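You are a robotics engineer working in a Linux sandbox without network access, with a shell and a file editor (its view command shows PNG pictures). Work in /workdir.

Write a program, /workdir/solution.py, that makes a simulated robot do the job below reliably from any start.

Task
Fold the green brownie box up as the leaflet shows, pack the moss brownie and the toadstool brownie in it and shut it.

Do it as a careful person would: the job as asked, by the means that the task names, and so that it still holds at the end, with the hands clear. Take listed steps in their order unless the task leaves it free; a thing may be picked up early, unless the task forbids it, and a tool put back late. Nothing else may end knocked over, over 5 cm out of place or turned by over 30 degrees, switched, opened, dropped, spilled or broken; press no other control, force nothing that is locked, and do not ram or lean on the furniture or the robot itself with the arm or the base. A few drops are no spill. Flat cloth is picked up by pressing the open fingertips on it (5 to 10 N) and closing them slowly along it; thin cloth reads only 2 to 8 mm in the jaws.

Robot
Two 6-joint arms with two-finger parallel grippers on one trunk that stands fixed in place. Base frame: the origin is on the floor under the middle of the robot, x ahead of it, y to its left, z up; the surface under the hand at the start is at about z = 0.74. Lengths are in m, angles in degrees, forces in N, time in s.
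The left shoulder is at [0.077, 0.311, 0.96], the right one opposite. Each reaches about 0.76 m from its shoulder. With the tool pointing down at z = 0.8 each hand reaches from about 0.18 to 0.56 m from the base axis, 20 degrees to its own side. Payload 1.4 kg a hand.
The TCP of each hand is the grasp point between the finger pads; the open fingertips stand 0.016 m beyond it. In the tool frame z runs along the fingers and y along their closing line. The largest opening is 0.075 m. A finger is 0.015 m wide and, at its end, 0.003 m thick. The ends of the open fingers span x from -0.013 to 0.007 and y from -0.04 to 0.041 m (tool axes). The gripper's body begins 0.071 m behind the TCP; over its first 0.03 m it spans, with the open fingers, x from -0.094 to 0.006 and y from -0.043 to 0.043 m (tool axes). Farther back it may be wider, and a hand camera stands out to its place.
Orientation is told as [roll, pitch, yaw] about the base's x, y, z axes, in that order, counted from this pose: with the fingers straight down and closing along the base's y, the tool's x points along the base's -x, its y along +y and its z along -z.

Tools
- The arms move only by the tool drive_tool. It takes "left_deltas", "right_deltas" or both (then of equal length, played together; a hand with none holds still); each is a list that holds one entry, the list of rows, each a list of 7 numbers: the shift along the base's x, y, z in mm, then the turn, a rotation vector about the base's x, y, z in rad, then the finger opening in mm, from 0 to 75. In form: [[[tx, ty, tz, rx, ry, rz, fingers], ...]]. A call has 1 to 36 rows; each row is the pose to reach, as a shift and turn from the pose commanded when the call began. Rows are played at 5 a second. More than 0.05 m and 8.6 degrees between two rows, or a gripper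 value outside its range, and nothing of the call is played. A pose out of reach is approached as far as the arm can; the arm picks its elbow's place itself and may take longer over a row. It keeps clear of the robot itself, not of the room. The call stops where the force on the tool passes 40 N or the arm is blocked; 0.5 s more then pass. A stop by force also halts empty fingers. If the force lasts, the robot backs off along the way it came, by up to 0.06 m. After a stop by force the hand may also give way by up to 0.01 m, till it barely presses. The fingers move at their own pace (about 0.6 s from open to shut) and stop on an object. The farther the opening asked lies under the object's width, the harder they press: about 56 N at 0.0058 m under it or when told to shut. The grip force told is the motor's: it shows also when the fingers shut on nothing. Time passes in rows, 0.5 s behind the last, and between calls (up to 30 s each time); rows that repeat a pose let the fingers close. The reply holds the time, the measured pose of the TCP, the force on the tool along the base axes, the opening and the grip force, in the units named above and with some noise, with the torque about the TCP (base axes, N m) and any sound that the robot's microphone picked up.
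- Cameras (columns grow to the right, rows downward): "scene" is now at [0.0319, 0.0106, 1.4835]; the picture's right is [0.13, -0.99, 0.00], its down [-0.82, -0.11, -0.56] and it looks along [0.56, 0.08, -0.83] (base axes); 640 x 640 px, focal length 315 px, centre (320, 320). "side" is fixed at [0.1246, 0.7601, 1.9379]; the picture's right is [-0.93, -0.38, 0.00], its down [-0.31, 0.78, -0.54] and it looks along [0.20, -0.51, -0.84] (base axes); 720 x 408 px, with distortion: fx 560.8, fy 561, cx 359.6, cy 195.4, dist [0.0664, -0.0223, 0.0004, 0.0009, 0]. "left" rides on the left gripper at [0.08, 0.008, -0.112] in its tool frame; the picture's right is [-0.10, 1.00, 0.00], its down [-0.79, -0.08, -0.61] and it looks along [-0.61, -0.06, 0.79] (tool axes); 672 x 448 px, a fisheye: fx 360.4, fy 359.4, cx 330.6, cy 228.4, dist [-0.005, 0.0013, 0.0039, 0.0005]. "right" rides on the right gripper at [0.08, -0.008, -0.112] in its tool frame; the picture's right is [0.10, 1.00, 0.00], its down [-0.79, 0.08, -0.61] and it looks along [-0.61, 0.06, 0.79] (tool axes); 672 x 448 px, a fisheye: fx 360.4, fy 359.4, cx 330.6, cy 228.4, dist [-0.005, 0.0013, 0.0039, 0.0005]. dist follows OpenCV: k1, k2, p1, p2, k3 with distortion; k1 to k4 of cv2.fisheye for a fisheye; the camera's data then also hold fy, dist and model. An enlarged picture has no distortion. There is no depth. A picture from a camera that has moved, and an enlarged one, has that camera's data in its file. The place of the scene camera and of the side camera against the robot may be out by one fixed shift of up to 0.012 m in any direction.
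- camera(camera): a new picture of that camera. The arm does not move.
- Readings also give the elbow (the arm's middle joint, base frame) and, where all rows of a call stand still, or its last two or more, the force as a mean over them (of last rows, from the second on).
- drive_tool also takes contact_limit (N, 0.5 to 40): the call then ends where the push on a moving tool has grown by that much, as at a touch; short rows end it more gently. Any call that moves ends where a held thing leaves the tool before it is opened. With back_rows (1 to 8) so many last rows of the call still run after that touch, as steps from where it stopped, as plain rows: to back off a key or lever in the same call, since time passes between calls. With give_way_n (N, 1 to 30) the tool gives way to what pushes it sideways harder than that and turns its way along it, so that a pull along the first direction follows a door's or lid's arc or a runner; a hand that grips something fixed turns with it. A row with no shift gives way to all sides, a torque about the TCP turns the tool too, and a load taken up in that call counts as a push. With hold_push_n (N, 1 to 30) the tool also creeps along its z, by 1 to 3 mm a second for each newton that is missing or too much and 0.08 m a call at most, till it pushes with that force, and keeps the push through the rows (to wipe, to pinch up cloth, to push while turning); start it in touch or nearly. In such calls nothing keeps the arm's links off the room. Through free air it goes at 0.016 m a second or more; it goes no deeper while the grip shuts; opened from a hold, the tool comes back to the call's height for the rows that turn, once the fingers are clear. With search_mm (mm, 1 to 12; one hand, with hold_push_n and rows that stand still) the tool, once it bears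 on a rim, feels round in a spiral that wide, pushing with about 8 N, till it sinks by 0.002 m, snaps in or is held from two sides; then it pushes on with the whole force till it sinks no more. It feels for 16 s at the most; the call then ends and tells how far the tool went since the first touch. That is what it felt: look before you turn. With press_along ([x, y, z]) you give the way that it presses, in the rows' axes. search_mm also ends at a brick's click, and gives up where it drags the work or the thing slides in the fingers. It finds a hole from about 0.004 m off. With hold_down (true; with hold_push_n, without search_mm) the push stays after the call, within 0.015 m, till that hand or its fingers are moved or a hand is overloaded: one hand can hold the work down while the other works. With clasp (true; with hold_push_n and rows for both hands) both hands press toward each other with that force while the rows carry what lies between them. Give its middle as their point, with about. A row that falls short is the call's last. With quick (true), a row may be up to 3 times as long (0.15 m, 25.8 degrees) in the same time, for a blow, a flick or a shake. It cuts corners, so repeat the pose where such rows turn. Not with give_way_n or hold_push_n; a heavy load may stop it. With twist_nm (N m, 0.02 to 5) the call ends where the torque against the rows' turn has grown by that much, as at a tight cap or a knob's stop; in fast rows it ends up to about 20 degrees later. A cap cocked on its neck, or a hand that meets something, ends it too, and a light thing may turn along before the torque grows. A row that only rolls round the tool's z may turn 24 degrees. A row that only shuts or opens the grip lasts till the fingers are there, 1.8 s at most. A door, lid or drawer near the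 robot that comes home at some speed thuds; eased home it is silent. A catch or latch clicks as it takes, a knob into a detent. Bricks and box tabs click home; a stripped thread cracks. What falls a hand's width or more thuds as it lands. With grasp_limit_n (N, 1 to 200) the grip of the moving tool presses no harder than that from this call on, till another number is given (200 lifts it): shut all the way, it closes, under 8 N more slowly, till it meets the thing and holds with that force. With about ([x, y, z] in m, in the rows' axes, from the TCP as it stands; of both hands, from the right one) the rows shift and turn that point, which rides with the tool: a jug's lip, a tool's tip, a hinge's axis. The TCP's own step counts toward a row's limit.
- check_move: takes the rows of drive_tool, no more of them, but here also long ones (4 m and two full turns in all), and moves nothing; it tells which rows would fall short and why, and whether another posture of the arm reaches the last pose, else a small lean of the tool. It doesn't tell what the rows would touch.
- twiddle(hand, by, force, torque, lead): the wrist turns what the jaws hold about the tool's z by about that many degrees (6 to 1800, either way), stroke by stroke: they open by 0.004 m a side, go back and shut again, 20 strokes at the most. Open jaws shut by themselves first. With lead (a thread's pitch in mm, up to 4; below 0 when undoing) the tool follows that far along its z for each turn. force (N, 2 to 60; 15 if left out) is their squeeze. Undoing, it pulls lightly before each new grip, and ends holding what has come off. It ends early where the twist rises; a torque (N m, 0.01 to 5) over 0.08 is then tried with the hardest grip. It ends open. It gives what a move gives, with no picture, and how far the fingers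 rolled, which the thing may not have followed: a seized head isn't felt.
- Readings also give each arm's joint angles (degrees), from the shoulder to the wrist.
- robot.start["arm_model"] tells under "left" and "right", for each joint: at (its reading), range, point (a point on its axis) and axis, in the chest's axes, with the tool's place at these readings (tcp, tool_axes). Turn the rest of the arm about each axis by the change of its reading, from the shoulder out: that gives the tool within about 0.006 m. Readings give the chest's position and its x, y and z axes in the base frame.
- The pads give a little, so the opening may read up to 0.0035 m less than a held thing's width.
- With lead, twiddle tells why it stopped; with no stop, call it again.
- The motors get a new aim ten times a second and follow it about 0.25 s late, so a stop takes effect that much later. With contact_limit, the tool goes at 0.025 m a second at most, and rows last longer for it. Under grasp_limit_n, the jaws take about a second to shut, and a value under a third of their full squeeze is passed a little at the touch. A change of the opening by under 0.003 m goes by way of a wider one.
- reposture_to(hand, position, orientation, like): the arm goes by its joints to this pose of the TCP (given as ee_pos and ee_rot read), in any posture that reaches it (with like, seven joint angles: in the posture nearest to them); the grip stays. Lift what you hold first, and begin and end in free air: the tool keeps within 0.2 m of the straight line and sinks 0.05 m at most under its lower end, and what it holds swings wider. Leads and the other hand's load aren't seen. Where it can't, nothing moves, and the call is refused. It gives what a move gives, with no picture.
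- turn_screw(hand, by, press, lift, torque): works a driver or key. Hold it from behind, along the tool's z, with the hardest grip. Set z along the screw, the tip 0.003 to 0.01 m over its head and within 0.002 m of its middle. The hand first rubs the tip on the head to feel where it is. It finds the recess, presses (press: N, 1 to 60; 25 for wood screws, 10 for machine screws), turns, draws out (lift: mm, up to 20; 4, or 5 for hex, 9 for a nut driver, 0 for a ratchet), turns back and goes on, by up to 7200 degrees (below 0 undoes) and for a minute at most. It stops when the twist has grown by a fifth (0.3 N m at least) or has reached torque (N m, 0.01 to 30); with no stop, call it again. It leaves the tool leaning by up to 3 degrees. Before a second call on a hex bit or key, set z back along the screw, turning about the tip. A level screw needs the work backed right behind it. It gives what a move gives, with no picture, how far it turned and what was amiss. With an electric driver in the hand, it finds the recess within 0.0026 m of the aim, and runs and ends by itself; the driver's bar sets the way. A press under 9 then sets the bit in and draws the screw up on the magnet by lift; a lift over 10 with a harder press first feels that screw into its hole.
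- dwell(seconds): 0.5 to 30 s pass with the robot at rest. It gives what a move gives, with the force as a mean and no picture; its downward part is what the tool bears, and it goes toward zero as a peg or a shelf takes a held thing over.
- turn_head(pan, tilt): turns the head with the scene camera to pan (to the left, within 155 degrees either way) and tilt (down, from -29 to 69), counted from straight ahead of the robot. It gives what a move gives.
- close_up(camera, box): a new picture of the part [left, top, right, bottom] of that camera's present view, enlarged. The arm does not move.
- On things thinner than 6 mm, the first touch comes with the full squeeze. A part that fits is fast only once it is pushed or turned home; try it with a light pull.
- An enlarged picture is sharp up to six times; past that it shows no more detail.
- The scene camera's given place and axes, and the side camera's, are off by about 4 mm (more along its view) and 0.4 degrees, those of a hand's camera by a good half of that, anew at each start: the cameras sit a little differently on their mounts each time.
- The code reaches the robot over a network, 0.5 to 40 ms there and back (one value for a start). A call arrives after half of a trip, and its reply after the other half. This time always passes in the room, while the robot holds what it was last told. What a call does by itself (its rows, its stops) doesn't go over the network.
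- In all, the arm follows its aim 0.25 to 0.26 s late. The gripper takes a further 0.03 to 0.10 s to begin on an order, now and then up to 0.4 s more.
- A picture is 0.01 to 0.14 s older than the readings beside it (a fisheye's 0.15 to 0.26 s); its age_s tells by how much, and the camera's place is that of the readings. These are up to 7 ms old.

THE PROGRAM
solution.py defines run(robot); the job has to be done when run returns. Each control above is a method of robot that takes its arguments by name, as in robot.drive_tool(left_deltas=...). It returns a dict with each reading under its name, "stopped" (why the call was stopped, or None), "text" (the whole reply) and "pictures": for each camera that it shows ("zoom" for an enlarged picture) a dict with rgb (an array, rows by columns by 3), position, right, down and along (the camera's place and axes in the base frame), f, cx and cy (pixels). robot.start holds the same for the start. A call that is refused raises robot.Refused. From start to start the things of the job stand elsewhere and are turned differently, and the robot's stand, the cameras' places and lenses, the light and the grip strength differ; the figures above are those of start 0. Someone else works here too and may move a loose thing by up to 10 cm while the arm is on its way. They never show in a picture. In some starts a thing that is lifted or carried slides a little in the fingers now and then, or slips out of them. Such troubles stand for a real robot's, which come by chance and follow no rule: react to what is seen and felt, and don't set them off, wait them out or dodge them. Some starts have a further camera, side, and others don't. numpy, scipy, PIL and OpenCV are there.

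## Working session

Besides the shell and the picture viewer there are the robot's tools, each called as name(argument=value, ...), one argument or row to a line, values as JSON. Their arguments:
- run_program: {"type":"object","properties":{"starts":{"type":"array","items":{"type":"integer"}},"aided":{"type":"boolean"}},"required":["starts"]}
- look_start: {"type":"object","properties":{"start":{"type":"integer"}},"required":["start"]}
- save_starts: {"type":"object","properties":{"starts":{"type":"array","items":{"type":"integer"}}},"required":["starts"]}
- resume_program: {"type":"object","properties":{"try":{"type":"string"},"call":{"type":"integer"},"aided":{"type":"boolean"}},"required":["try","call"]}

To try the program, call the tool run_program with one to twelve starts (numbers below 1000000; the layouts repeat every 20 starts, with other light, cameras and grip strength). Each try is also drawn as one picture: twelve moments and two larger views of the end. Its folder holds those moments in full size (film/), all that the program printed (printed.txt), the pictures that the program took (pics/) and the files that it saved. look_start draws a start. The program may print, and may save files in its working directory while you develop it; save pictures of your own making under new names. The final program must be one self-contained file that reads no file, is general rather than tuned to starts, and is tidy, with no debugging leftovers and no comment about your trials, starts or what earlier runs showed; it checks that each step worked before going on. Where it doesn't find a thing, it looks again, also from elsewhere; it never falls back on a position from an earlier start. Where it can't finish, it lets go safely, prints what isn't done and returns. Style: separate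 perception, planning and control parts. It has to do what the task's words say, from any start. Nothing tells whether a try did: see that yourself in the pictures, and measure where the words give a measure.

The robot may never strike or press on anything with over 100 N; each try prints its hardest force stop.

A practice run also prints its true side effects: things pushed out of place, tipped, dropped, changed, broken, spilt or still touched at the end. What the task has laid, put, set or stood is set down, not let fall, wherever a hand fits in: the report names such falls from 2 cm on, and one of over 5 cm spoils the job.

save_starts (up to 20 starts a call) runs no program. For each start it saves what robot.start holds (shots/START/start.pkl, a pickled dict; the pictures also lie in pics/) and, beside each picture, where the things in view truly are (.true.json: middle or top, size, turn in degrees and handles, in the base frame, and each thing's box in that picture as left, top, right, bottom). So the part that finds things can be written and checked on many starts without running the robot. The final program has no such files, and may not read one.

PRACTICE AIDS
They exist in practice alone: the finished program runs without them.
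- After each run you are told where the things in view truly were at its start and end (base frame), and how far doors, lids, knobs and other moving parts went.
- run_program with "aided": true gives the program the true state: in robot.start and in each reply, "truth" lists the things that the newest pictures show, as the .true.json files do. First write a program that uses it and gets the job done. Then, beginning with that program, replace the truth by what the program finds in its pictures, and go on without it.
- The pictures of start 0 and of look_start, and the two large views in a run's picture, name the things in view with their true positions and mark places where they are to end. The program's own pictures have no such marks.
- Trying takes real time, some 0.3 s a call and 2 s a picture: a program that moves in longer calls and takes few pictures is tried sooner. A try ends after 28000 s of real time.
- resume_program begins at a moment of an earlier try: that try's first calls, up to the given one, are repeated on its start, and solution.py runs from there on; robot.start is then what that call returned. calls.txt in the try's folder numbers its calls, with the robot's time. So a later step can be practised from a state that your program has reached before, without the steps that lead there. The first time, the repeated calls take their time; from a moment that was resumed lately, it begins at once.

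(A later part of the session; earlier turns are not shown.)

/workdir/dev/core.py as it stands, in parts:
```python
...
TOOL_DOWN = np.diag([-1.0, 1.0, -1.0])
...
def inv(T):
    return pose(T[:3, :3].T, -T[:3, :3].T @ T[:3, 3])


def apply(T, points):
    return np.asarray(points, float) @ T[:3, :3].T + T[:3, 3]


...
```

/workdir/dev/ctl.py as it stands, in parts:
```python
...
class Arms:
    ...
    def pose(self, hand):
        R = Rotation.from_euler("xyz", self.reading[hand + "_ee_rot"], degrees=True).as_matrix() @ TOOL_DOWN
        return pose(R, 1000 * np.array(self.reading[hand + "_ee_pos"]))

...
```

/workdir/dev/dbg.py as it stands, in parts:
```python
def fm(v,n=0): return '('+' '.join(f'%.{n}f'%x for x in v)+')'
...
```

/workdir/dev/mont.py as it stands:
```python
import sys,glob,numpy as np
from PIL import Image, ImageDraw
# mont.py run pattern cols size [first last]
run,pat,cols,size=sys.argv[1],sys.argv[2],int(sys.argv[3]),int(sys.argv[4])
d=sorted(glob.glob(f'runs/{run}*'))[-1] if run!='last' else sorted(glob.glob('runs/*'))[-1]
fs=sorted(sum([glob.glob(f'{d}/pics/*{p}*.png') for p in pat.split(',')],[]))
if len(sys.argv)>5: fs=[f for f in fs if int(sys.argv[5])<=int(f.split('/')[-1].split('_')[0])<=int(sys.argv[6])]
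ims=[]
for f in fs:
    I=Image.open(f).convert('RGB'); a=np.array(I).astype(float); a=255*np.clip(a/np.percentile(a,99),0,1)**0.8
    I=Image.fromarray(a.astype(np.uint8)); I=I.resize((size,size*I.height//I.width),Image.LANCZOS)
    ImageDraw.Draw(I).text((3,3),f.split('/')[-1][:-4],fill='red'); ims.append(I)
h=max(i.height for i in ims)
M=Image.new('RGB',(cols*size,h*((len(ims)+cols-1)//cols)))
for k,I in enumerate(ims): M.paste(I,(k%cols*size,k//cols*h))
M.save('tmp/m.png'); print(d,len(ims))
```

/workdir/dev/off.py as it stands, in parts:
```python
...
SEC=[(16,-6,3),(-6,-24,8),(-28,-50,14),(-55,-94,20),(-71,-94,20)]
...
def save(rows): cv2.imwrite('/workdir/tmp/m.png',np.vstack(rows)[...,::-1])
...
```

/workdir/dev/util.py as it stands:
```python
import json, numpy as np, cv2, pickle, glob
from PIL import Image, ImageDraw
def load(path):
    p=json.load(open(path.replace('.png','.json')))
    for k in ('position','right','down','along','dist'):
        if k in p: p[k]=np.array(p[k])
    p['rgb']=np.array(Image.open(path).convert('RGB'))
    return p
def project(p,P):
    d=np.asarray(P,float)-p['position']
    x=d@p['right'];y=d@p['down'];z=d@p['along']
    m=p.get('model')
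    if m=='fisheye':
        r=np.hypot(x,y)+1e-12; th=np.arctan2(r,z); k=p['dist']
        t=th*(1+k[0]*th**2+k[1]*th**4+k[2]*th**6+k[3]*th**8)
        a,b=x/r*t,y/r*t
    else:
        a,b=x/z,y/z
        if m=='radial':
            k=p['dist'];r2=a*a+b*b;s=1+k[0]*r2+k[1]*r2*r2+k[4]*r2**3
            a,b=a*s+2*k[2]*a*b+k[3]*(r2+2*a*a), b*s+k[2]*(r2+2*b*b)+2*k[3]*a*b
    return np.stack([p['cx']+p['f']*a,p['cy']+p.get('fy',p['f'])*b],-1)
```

resume_program(
  try="043_start13",
  call=291,
  aided=true,
)

```text
start 13: the program ran to its end; ended at 680 s after 168 calls; force stops 0; side effects: bake moss was dropped, not set down; moss brownie was let fall 5 cm into its place; toadstool brownie was let fall 2 cm into its place; picture: runs/046_start13/film.png
truly, at the start (base frame, m): green brownie box middle [0.447, -0.144, 0.741], turned 179.0 degrees; moss brownie middle [0.452, 0.139, 0.758], turned -88.0 degrees; green brownie box inside top [0.447, -0.145, 0.743], turned 179.0 degrees; toadstool brownie middle [0.572, 0.142, 0.758], turned -88.0 degrees; green brownie box right side middle [0.344, -0.141, 0.741], turned to -0.0 degrees (shut 90.0, open 0.0); green brownie box right back ear middle [0.342, -0.239, 0.741], turned to 0.0 degrees (shut 90.0, open 0.0); green brownie box back wall middle [0.445, -0.247, 0.741], turned to -0.0 degrees (shut 90.0, open 0.0); cottage door middle [0.458, 0.422, 0.775], turned -90.0 degrees; wafer ridge roll middle [0.348, 0.37, 0.76], turned 0.0 degrees; green brownie box right front ear middle [0.347, -0.043, 0.741], turned to -0.0 degrees (shut 90.0, open 0.0); marble wafer board middle [0.348, 0.37, 0.748], turned -90.0 degrees; green brownie box right lid wing middle [0.352, -0.346, 0.741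], turned to 0.0 degrees (shut 90.0, open 0.0); forked fir half middle [0.508, 0.412, 0.788], turned -90.0 degrees; green brownie box front wall middle [0.45, -0.04, 0.741], turned to -0.0 degrees (shut 90.0, open 0.0); green brownie box lid middle [0.442, -0.345, 0.741], turned to -0.0 degrees (shut 90.0, open 0.0); green brownie box left side middle [0.55, -0.146, 0.741], turned to -0.0 degrees (shut 90.0, open 0.0)
truly, at the end (base frame, m): green brownie box middle [0.416, -0.106, 0.741], turned -176.0 degrees; moss brownie middle [0.391, -0.09, 0.753], turned -177.0 degrees; toadstool brownie middle [0.448, -0.085, 0.751], turned -177.0 degrees; wafer ridge roll middle [0.348, 0.37, 0.76], turned 0.0 degrees; marble wafer board middle [0.348, 0.37, 0.748], turned -90.0 degrees; cottage fence middle [0.458, 0.325, 0.771], turned -90.0 degrees; cottage door middle [0.458, 0.422, 0.775], turned -90.0 degrees; forked fir half middle [0.508, 0.308, 0.788], turned -90.0 degrees; green brownie box right back ear middle [0.38, -0.177, 0.773], turned to 89.5 degrees (shut 90.0, open 0.0); forked fir half middle [0.508, 0.412, 0.788], turned -90.0 degrees; fir drying rack middle [0.508, 0.36, 0.749], turned -90.0 degrees; green brownie box back wall middle [0.422, -0.178, 0.773], turned to 87.7 degrees (shut 90.0, open 0.0); pointed fir half middle [0.558, 0.308, 0.792], turned -90.0 degrees; green brownie box left back ear middle [0.464, -0.171, 0.774], turned to 89.4 degrees (shut 90.0, open 0.0); green brownie box right lid wing middle [0.35, -0.113, 0.787], turned to 91.5 degrees (shut 90.0, open 0.0); pointed fir half middle [0.558, 0.412, 0.792], turned -90.0 degrees
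truly, parts that move: green brownie box right side turns from 90 (shut) to 0 (open) degrees: -0 at the start, -0 to 90.3 on the way, 90.2 at the end; green brownie box right back ear turns from 90 (shut) to 0 (open) degrees: 0 at the start, 0 to 90.1 on the way, 89.5 at the end; green brownie box back wall turns from 90 (shut) to 0 (open) degrees: -0 at the start, -1.7 to 90.4 on the way, 87.7 at the end; green brownie box right front ear turns from 90 (shut) to 0 (open) degrees: -0 at the start, -0 to 90 on the way, 89.6 at the end; green brownie box right lid wing turns from 90 (shut) to 0 (open) degrees: 0 at the start, -0.1 to 156.7 on the way, 91.5 at the end; green brownie box front wall turns from 90 (shut) to 0 (open) degrees: -0 at the start, -0 to 90.4 on the way, 89.6 at the end; green brownie box lid turns from 90 (shut) to 0 (open) degrees: -0 at the start, -0.4 to 89.2 on the way, 87.5 at the end; green brownie box left side turns from 90 (shut) to 0 (open) degrees: -0 at the start, -0 to 89 on the way, 89 at the end
w=-0 fw=92 L (6 -5 3) R (-4 1 2)
53 157 box(404 -105 760)y-35t15 bw=38 l=5 f=-14 nw=157 fw=92 L (-4 3 6) R (-0 -0 4)
58 off box(405 -106 761)y-35t16 bw=38 l=4 f=-2 nw=92 fw=92 L (-5 2 8) R (-2 2 -3)
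61 turned box(414 -103 742)y-4t0 bw=37 l=4 f=-2 nw=92 fw=92 L (8 -6 3) R (-1 2 -3)
65 before flap box(415 -103 742)y-3t0 bw=37 l=4 f=-2 nw=92 fw=92 L (8 -5 4) R (-4 5 -2)
71 grasped 2.0 box(415 -103 741)y-3t0 bw=36 l=4 f=-1 nw=92 fw=92 L (6 -4 2) R (1 -2 0)
75 folded box(412 -103 741)y-3t0 bw=36 l=7 f=96 nw=92 fw=92 L (4 -2 1) R (-5 -4 0)
80 off box(411 -104 741)y-3t0 bw=36 l=4 f=56 nw=92 fw=92 L (3 -1 2) R (-2 -0 -3)
moss brownie 18 gap 40.4
99 placed box(411 -105 741)y-3t0 bw=36 l=4 f=56 nw=92 fw=92 L (1 1 -3) R (0 -1 -3)
['(-23 4 73)', '(148 255 18)']
toadstool brownie 18 gap 40.4
114 placed box(410 -103 741)y-4t0 bw=36 l=4 f=56 nw=92 fw=92 L (-2 3 -5) R (0 -1 -1)
['(-24 17 13)', '(32 9 69)']
120 behind box(410 -102 741)y-4t0 bw=36 l=3 f=56 nw=92 fw=92 L (-6 2 4) R (-1 0 2)
122 push 60 8 box(411 -102 741)y-3t0 bw=62 l=4 f=56 nw=92 fw=92 L (-5 3 4) R (4 -4 -4)
124 push 80 18 box(411 -101 741)y-3t0 bw=84 l=6 f=56 nw=92 fw=92 L (-5 2 3) R (6 -5 -3)
126 push 90 30 box(415 -99 741)y0t0 bw=90 l=19 f=56 nw=92 fw=92 L (-5 4 5) R (6 -6 -2)
128 push 90 45 box(417 -99 741)y1t0 bw=90 l=38 f=56 nw=92 fw=92 L (-5 4 3) R (-1 -4 -1)
130 push 90 59 box(417 -99 741)y1t0 bw=90 l=59 f=55 nw=92 fw=92 L (-5 4 4) R (5 -4 1)
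134 front box(417 -99 741)y1t0 bw=90 l=60 f=55 nw=92 fw=92 L (4 -1 -4) R (6 -4 1)
138 flap 66 118 (-8 62 124) box(417 -98 741)y2t0 bw=90 l=59 f=57 nw=92 fw=92 L (-5 4 5) R (6 -3 0)
141 flap 60 108 (-9 55 114) box(417 -98 741)y2t0 bw=90 l=60 f=79 nw=92 fw=92 L (-4 5 5) R (6 -3 -0)
144 flap 54 100 (-10 48 108) box(417 -99 741)y2t0 bw=90 l=62 f=97 nw=92 fw=92 L (-4 9 6) R (5 -3 0)
147 flap 54 88 (-11 47 101) box(417 -102 741)y3t0 bw=90 l=64 f=101 nw=92 fw=92 L (-5 8 7) R (5 -3 0)
150 flap 54 74 (-14 51 79) box(416 -104 741)y4t0 bw=86 l=75 f=96 nw=92 fw=92 L (0 4 6) R (4 -1 -0)
153 let go box(416 -104 741)y4t0 bw=86 l=75 f=96 nw=92 fw=92 L (4 -2 -6) R (4 -2 -1)
157 press box(416 -104 741)y4t0 bw=88 l=84 f=94 nw=92 fw=92 L (1 -1 4) R (4 -2 -2)
159 press box(416 -105 741)y4t0 bw=88 l=89 f=90 nw=92 fw=92 L (-2 4 23) R (4 -2 -1)
162 held box(416 -106 741)y4t0 bw=88 l=89 f=90 nw=92 fw=92 L (-3 5 21) R (0 2 -3)
164 free box(416 -106 741)y4t0 bw=88 l=88 f=92 nw=92 fw=92 L (-0 0 -4) R (1 0 -2)
168 end box(416 -106 741)y4t0 bw=88 l=88 f=92 nw=92 fw=92 L (5 -0 0) R (4 -1 1)
```

```bash
cd /workdir; cp dev/lid.py dev/lid46.py; grep -v '^truly' runs/046_start13/printed.txt | head -22; python3 - <<'E'
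import json,glob
f=sorted(glob.glob('shots/13/**/*scene*.true.json',recursive=True))[0]
d=json.load(open(f)); d=d['things'] if isinstance(d,dict) else d
for t in d:
    if t['name'].endswith('brownie'): print(t)
E
python3 dev/mont.py last left 5 320 420 999
```

```text
2 resume box(379 -213 742)y-5t0 rlw=1 rbe=89 lbe=88 rs=90 L (6 -1 1) R (-3 2 -1)
7 slid(-3 2 0) box(411 -113 744)y-5t2 rs=90 rbe=89 rfe=90 lbe=88 iw=97 wt=82 fw=90 ls=89 rlw=1 L (4 -1 1) R (-5 -4 5)
11 slid box(411 -113 741)y-5t0 rlw=1 rbe=89 L (4 -1 1) R (-0 -0 -3)
16 wall 8.8 box(409 -109 742)y-8t0 bw=0 l=-0 f=0 nw=1 fw=0 L (-1 1 2) R (0 -0 -3)
21 before far wing box(416 -92 793)y-33t46 bw=-1 l=-0 f=0 nw=1 fw=0 L (-7 2 7) R (-0 2 -3)
27 grasped 1.6 box(415 -91 793)y-33t46 bw=-1 l=-0 f=0 nw=1 fw=0 L (-10 1 6) R (-1 -2 3)
30 raised box(401 -106 742)y-34t0 bw=83 l=9 f=0 nw=1 fw=8 L (-6 6 8) R (-6 -4 -0)
35 157 box(403 -106 741)y-34t0 bw=60 l=10 f=-14 nw=1 fw=155 L (-6 5 8) R (4 3 1)
40 off box(403 -104 760)y-35t15 bw=40 l=4 f=-4 nw=1 fw=92 L (8 -6 3) R (-1 1 -4)
43 before near wing box(403 -104 760)y-35t15 bw=40 l=4 f=-4 nw=1 fw=92 L (7 -6 4) R (-3 -0 3)
49 grasped 2.0 box(403 -104 760)y-35t15 bw=40 l=4 f=-4 nw=-0 fw=92 L (6 -5 3) R (-4 1 2)
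53 157 box(404 -105 760)y-35t15 bw=38 l=5 f=-14 nw=157 fw=92 L (-4 3 6) R (-0 -0 4)
58 off box(405 -106 761)y-35t16 bw=38 l=4 f=-2 nw=92 fw=92 L (-5 2 8) R (-2 2 -3)
61 turned box(414 -103 742)y-4t0 bw=37 l=4 f=-2 nw=92 fw=92 L (8 -6 3) R (-1 2 -3)
65 before flap box(415 -103 742)y-3t0 bw=37 l=4 f=-2 nw=92 fw=92 L (8 -5 4) R (-4 5 -2)
71 grasped 2.0 box(415 -103 741)y-3t0 bw=36 l=4 f=-1 nw=92 fw=92 L (6 -4 2) R (1 -2 0)
75 folded box(412 -103 741)y-3t0 bw=36 l=7 f=96 nw=92 fw=92 L (4 -2 1) R (-5 -4 0)
80 off box(411 -104 741)y-3t0 bw=36 l=4 f=56 nw=92 fw=92 L (3 -1 2) R (-2 -0 -3)
moss brownie 18 gap 40.4
99 placed box(411 -105 741)y-3t0 bw=36 l=4 f=56 nw=92 fw=92 L (1 1 -3) R (0 -1 -3)
['(-23 4 73)', '(148 255 18)']
toadstool brownie 18 gap 40.4
{'name': 'moss brownie', 'centre': [0.452, 0.139, 0.758], 'size': [0.05, 0.085, 0.02], 'yaw': -88.0, 'tilt': 0, 'foot_top_z': [0.748, 0.768], 'box': [260, 375, 278, 402]}
{'name': 'toadstool brownie', 'centre': [0.572, 0.142, 0.758], 'size': [0.05, 0.085, 0.02], 'yaw': -88.0, 'tilt': 0, 'foot_top_z': [0.748, 0.768], 'box': [263, 347, 279, 370]}
runs/046_start13 17
```

View /workdir/tmp/m.png

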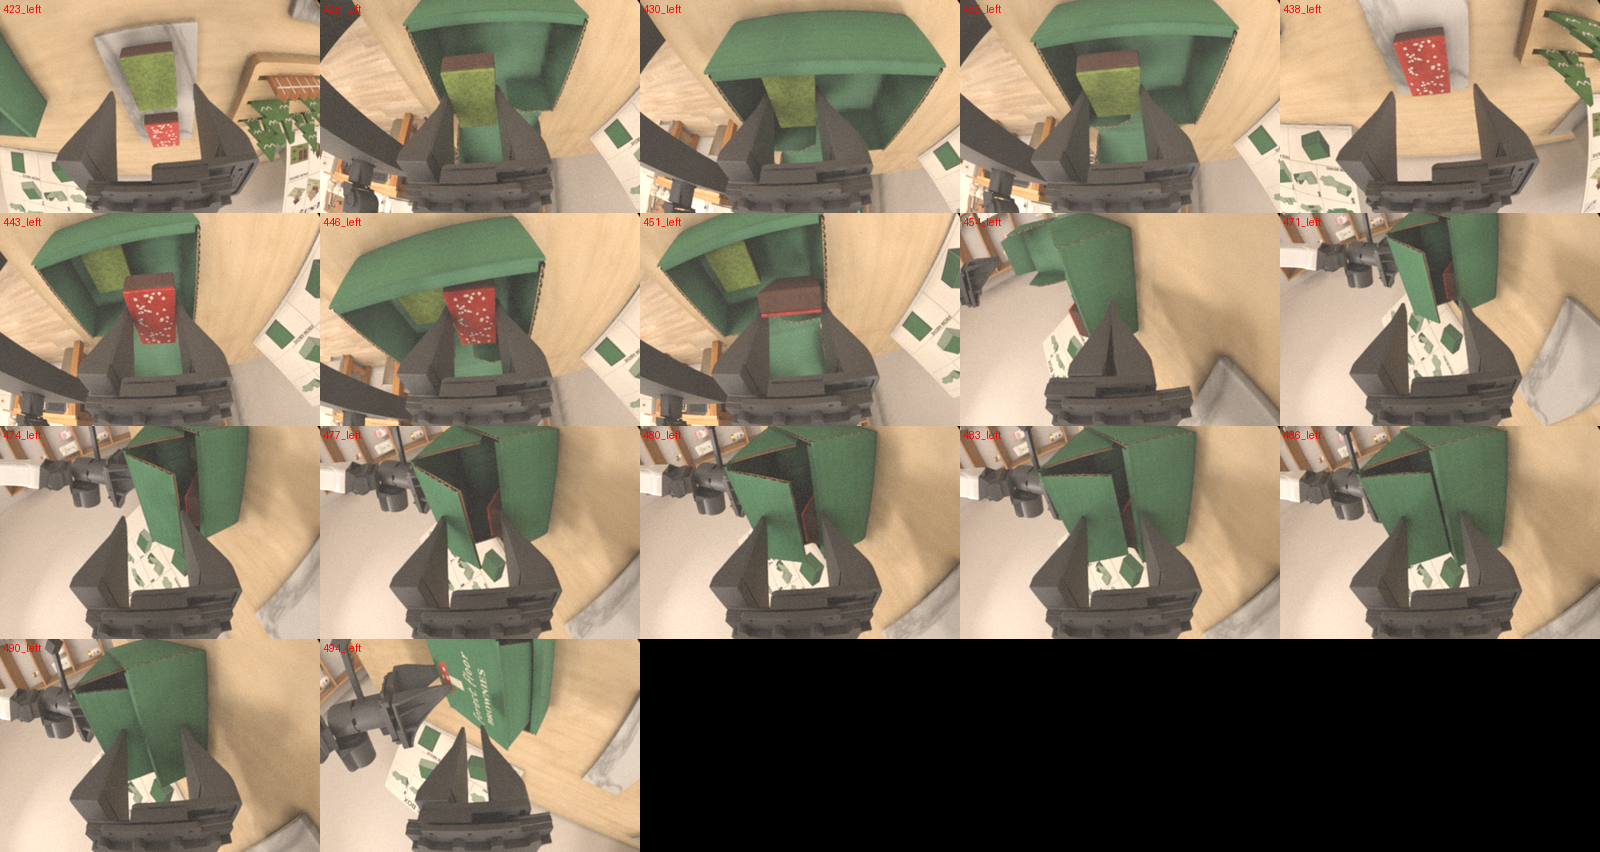

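```bash
cd /workdir; ls shots/0 shots/0/pics; python3 - <<'E'
import pickle,numpy as np
from PIL import Image,ImageDraw
M=Image.new('RGB',(1600,4*(213+200)))
for i in range(20):
    s=pickle.load(open(f'shots/{i}/start.pkl','rb')); P=s['pictures']
    M.paste(Image.fromarray(P['right']['rgb']).resize((320,213)),(i%5*320,i//5*413))
    M.paste(Image.fromarray(P['scene']['rgb']).crop((60,200,620,550)).resize((320,200)),(i%5*320,i//5*413+213))
    ImageDraw.Draw(M).text((i%5*320+3,i//5*413+3),str(i),fill='red')
M.save('tmp/m.png')
print({k:(v if k!='rgb' else v.shape) for k,v in P['right'].items()}); print({k:(v if k!='rgb' else v.shape) for k,v in P['scene'].items()})
E
cat runs/046_start13/pics/3[45]?_zoom.json | head -c 700
```

```text
shots/0:
pics
start.pkl

shots/0/pics:
000_left.json
000_left.png
000_left.true.json
000_right.json
000_right.png
000_right.true.json
000_scene.json
000_scene.png
000_scene.true.json
000_side.json
000_side.png
000_side.true.json
{'position': array([ 0.2478, -0.2297,  1.099 ]), 'right': array([-0.1041,  0.9945, -0.0116]), 'down': array([0.783 , 0.0892, 0.6156]), 'along': array([ 0.6132,  0.055 , -0.7881]), 'f': 360.4, 'cx': 330.6, 'cy': 228.4, 'fy': 359.4, 'dist': array([-0.005 ,  0.0013,  0.0039,  0.0005]), 'model': 'fisheye', 'age_s': 0.25, 'rgb': (448, 672, 3)}
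{'position': array([ 0.0245, -0.0288,  1.481 ]), 'right': array([-0.3783, -0.9257,  0.    ]), 'down': array([-0.7831,  0.3201, -0.5333]), 'along': array([ 0.4936, -0.2018, -0.846 ]), 'f': 241.9, 'cx': 320.0, 'cy': 320.0, 'age_s': 0.045, 'rgb': (640, 640, 3)}
{"position": [0.0436, -0.0054, 1.4982], "right": [-0.06, -0.9982, 0.0], "down": [-0.7172, 0.0431, -0.6956], "along": [0.6943, -0.0417, -0.7185], "f": 1142.2, "cx": 41.1, "cy": -59.4, "age_s": 0.11}{"position": [0.0436, -0.0054, 1.4982], "right": [-0.06, -0.9982, 0.0], "down": [-0.7172, 0.0431, -0.6955], "along": [0.6943, -0.0417, -0.7185], "f": 1142.2, "cx": 196.6, "cy": -27.4, "age_s": 0.127}{"position": [0.0436, -0.0054, 1.4982], "right": [-0.06, -0.9982, 0.0], "down": [-0.7172, 0.0431, -0.6955], "along": [0.6943, -0.0417, -0.7185], "f": 1142.2, "cx": 196.6, "cy": -27.4, "age_s": 0.121}{"position": [0.0436, -0.0054, 1.4982], "right": [-0.06, -0.9982, 0.0], "down": [-0.7172, 0.0431, -0.6955
```

View /workdir/tmp/m.png

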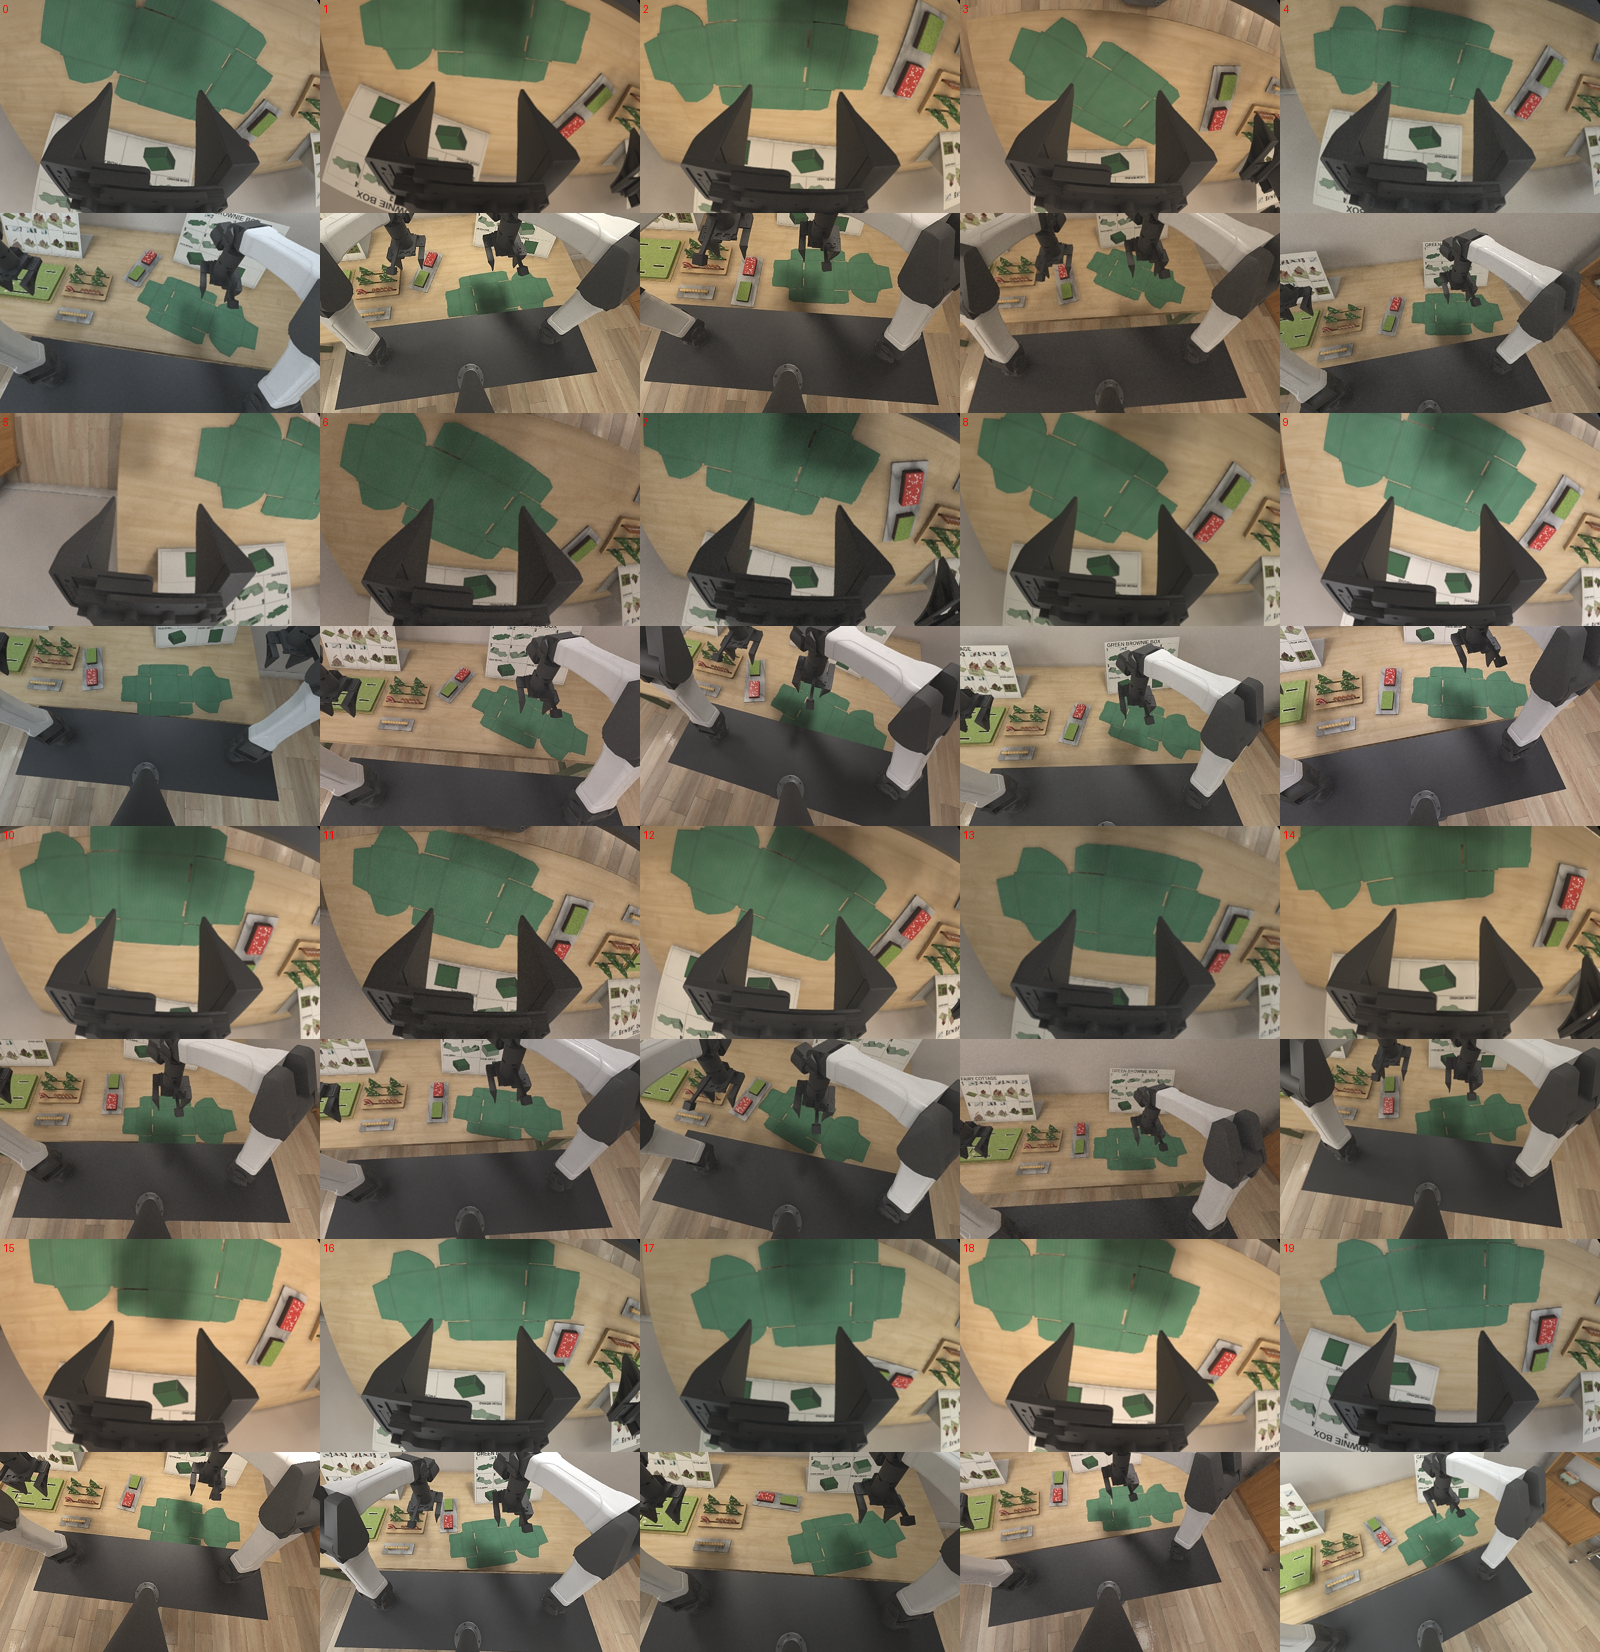

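```bash
cd /workdir; cat > /tmp/col.py <<'E'
import pickle,numpy as np,cv2,glob,sys
from PIL import Image
def ab(rgb):
    L=np.log(cv2.GaussianBlur(rgb.astype(np.float32),(0,0),1.0)+3); return L[...,1]-L[...,0],L[...,1]-L[...,2],L[...,1]
for i in range(0,20,1):
    P=pickle.load(open(f'shots/{i}/start.pkl','rb'))['pictures']; o=''
    for c in ('right','scene'):
        a,b,l=ab(P[c]['rgb']); m=(a>.25)&(b<.6)
        if c=='right': g=(slice(425,440),slice(250,400)); o+=' grip %.2f %.2f L%.0f sd%.2f'%(np.median(a[g]),np.median(b[g]),np.exp(np.median(l[g])),a[g].std())
        w=(a<0)&(b>.15)&(l>4.4)
        o+=' | %s box %.2f %.2f L%.0f wood %.2f %.2f L%.0f'%(c,np.median(a[m]),np.median(b[m]),np.exp(np.median(l[m])),np.median(a[w]),np.median(b[w]),np.exp(np.median(l[w])))
    print(i,o)
fs=['runs/044_start13/pics/352_right.png','runs/046_start13/pics/477_left.png','runs/046_start13/pics/443_left.png','runs/045_start13/pics/371_right.png']
rows=[]
for f in fs:
    I=np.array(Image.open(f).convert('RGB')); a,b,l=ab(I)
    rows.append(np.vstack([I,cv2.applyColorMap(np.uint8(np.clip((a+.3)/1.0,0,1)*255),cv2.COLORMAP_JET)[...,::-1]]))
Image.fromarray(np.vstack([np.hstack(rows[:2]),np.hstack(rows[2:])])).resize((1100,1466)).save('tmp/m.png')
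E
python3 /tmp/col.py
```

```text
0  grip -0.00 0.01 L51 sd0.01 | right box 0.34 0.22 L111 wood -0.13 0.23 L148 | scene box 0.38 0.19 L112 wood -0.09 0.19 L144
1  grip -0.07 0.07 L38 sd0.01 | right box 0.27 0.32 L109 wood -0.20 0.32 L144 | scene box 0.31 0.29 L121 wood -0.14 0.23 L147
2  grip -0.06 0.08 L51 sd0.01 | right box 0.28 0.32 L122 wood -0.19 0.32 L153 | scene box 0.28 0.31 L112 wood -0.17 0.25 L131
3  grip -0.07 0.08 L48 sd0.01 | right box 0.27 0.32 L116 wood -0.21 0.31 L139 | scene box 0.27 0.33 L103 wood -0.17 0.24 L129
4  grip 0.02 0.01 L50 sd0.02 | right box 0.35 0.24 L112 wood -0.12 0.25 L139 | scene box 0.31 0.26 L104 wood -0.15 0.22 L125
5  grip -0.02 0.01 L48 sd0.01 | right box 0.33 0.22 L122 wood -0.14 0.22 L147 | scene box 0.40 0.19 L102 wood -0.08 0.20 L130
6  grip -0.06 0.05 L50 sd0.02 | right box 0.29 0.26 L88 wood -0.19 0.26 L116 | scene box 0.29 0.23 L104 wood -0.18 0.22 L134
7  grip -0.00 0.01 L38 sd0.02 | right box 0.33 0.24 L98 wood -0.14 0.25 L140 | scene box 0.31 0.24 L101 wood -0.16 0.19 L120
8  grip -0.01 0.05 L40 sd0.01 | right box 0.33 0.28 L101 wood -0.15 0.29 L129 | scene box 0.32 0.25 L110 wood -0.14 0.23 L140
9  grip -0.04 0.02 L55 sd0.01 | right box 0.32 0.22 L132 wood -0.14 0.22 L176 | scene box 0.31 0.20 L128 wood -0.15 0.19 L160
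10  grip -0.04 0.03 L54 sd0.01 | right box 0.30 0.25 L112 wood -0.16 0.26 L157 | scene box 0.29 0.27 L101 wood -0.17 0.21 L132
11  grip -0.05 0.05 L45 sd0.02 | right box 0.30 0.26 L107 wood -0.17 0.26 L134 | scene box 0.31 0.23 L106 wood -0.16 0.20 L133
12  grip -0.03 0.04 L52 sd0.01 | right box 0.29 0.28 L113 wood -0.19 0.29 L143 | scene box 0.31 0.26 L93 wood -0.15 0.21 L119
13  grip 0.00 0.01 L47 sd0.01 | right box 0.34 0.24 L98 wood -0.14 0.25 L125 | scene box 0.29 0.26 L96 wood -0.18 0.24 L118
14  grip -0.06 0.08 L47 sd0.01 | right box 0.28 0.31 L102 wood -0.18 0.31 L146 | scene box 0.30 0.28 L89 wood -0.15 0.22 L136
15  grip -0.08 0.06 L45 sd0.01 | right box 0.26 0.31 L134 wood -0.20 0.30 L173 | scene box 0.28 0.29 L127 wood -0.18 0.24 L136
16  grip 0.00 0.02 L48 sd0.01 | right box 0.35 0.24 L126 wood -0.12 0.24 L165 | scene box 0.33 0.23 L129 wood -0.13 0.19 L157
17  grip 0.02 0.01 L39 sd0.01 | right box 0.36 0.24 L110 wood -0.11 0.25 L146 | scene box 0.33 0.26 L100 wood -0.14 0.23 L129
18  grip -0.07 0.07 L47 sd0.01 | right box 0.28 0.29 L136 wood -0.18 0.28 L177 | scene box 0.29 0.25 L130 wood -0.16 0.19 L135
19  grip -0.00 -0.01 L40 sd0.01 | right box 0.36 0.21 L113 wood -0.11 0.22 L149 | scene box 0.35 0.24 L130 wood -0.11 0.19 L160
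```

View /workdir/tmp/m.png

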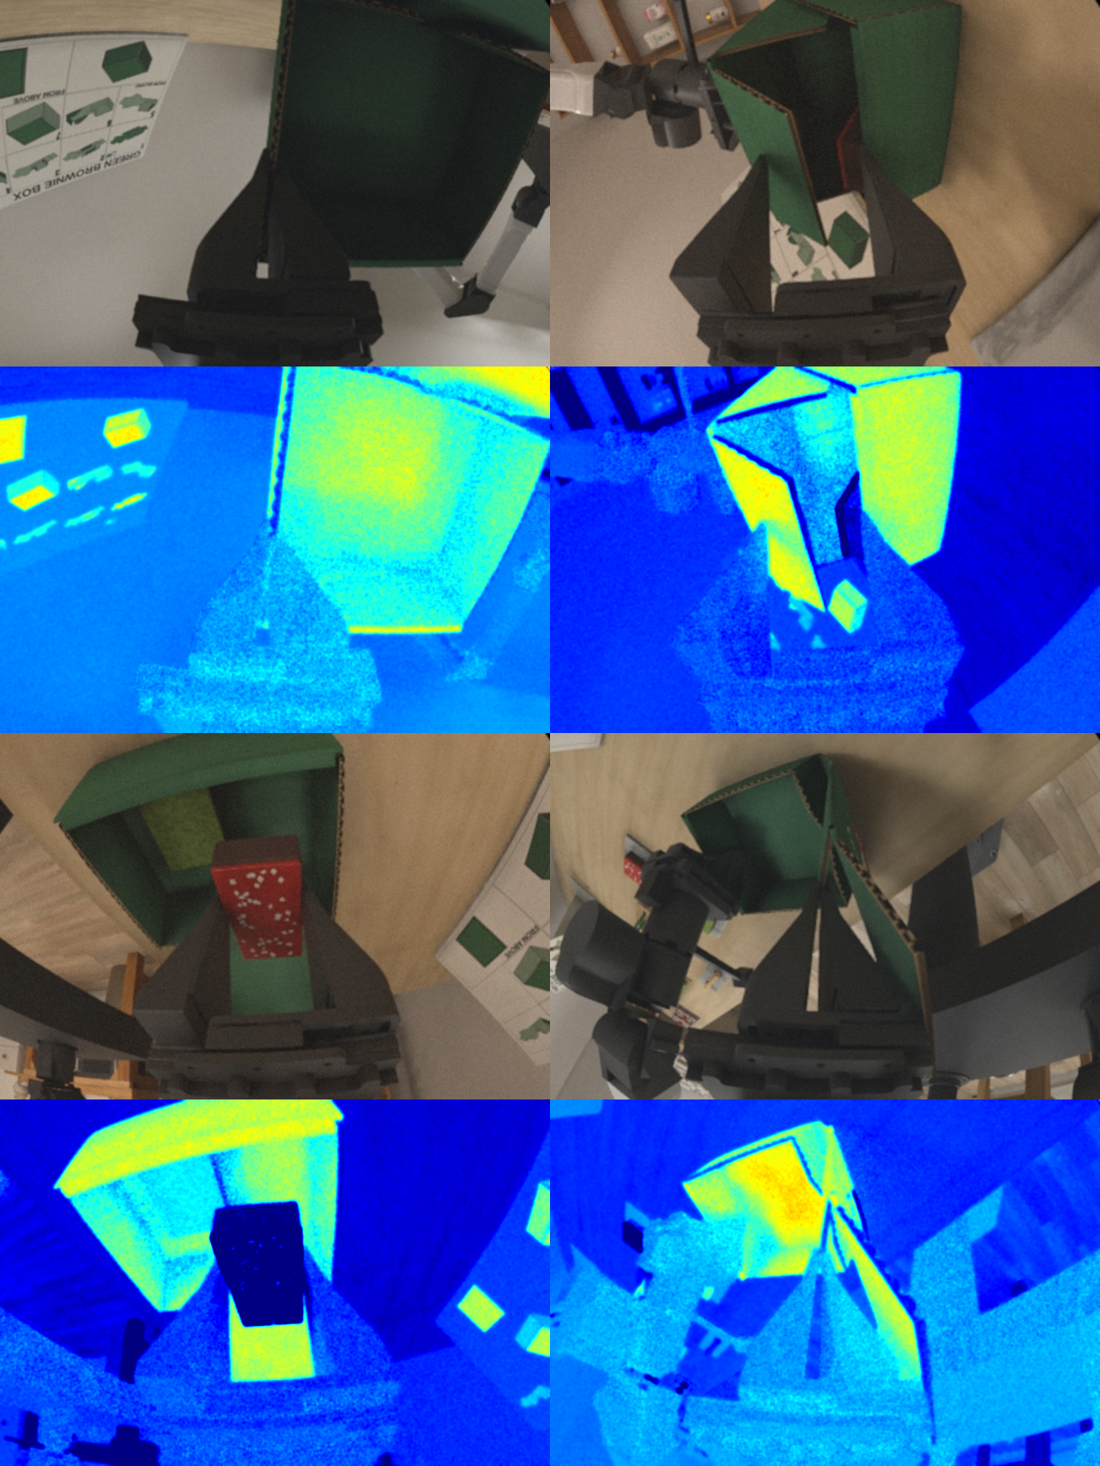

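```bash
cd /workdir; cat > /tmp/tips.py <<'E'
import pickle,numpy as np,cv2,sys
sys.path.insert(0,'dev')
from off import *
from util import project
from PIL import Image,ImageDraw
M=Image.new('RGB',(1600,1000))
for k,h in enumerate(('right','left')):
    ims=[]; out=[]
    for i in range(20):
        s=pickle.load(open(f'shots/{i}/start.pkl','rb')); p=s['pictures'][h]
        R=Rotation.from_euler("xyz",s[h+"_ee_rot"],degrees=True).as_matrix()@TOOL_DOWN; T=pose(R,1000*np.array(s[h+'_ee_pos']))
        cam=apply(inv(T),p['position']*1000); A=R.T@np.c_[p['right'],p['down'],p['along']]
        out.append([*cam,*A[:,2]*100,p['f'],p['cx'],p['cy'],s[h+'_finger_gap']*1000]); ims.append(p['rgb'].astype(np.float32))
        if i==0: T0,p0=T,p
    out=np.array(out); print(h,fm(out.mean(0),2),fm(out.std(0),2))
    I=np.median(ims,0); I=Image.fromarray(np.uint8(np.clip(I*1.6,0,255))).crop((170,150,490,310)).resize((1000,500),Image.BICUBIC); d=ImageDraw.Draw(I)
    for s_ in (1,-1):
        for line in ([(6,t,z) for z,w,t in SEC[:4]],[(w,0,z) for z,w,t in SEC[:4]],[(6,0,z) for z,w,t in SEC[:4]],[(6,3,16),(-6,3,16),(-6,0,16),(6,0,16)]):
            q=(project(p0,apply(T0,np.array(line)*[1,s_,1]+[0,s_*37.5,0])/1000)+.5-[170,150])*1000/320; d.line([tuple(v) for v in q],fill='red')
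    M.paste(I,(0,500*k))
    for j in range(6): M.paste(Image.fromarray(np.uint8(np.clip(ims[j]*1.4,0,255))).crop((200,160,260,227)).resize((200,225),Image.BICUBIC),(1000+j%3*200,500*k+j//3*230))
M.save('tmp/m.png')
E
python3 /tmp/tips.py
```

```text
right (79.41 -7.82 -112.58 -60.95 5.92 79.06 360.40 330.60 228.40 74.99) (0.65 0.65 0.14 0.06 0.10 0.05 0.00 0.00 0.00 0.07)
left (79.53 7.80 -113.30 -60.95 -6.01 79.05 360.40 330.60 228.40 74.99) (0.24 0.25 0.29 0.07 0.11 0.05 0.00 0.00 0.00 0.07)
```

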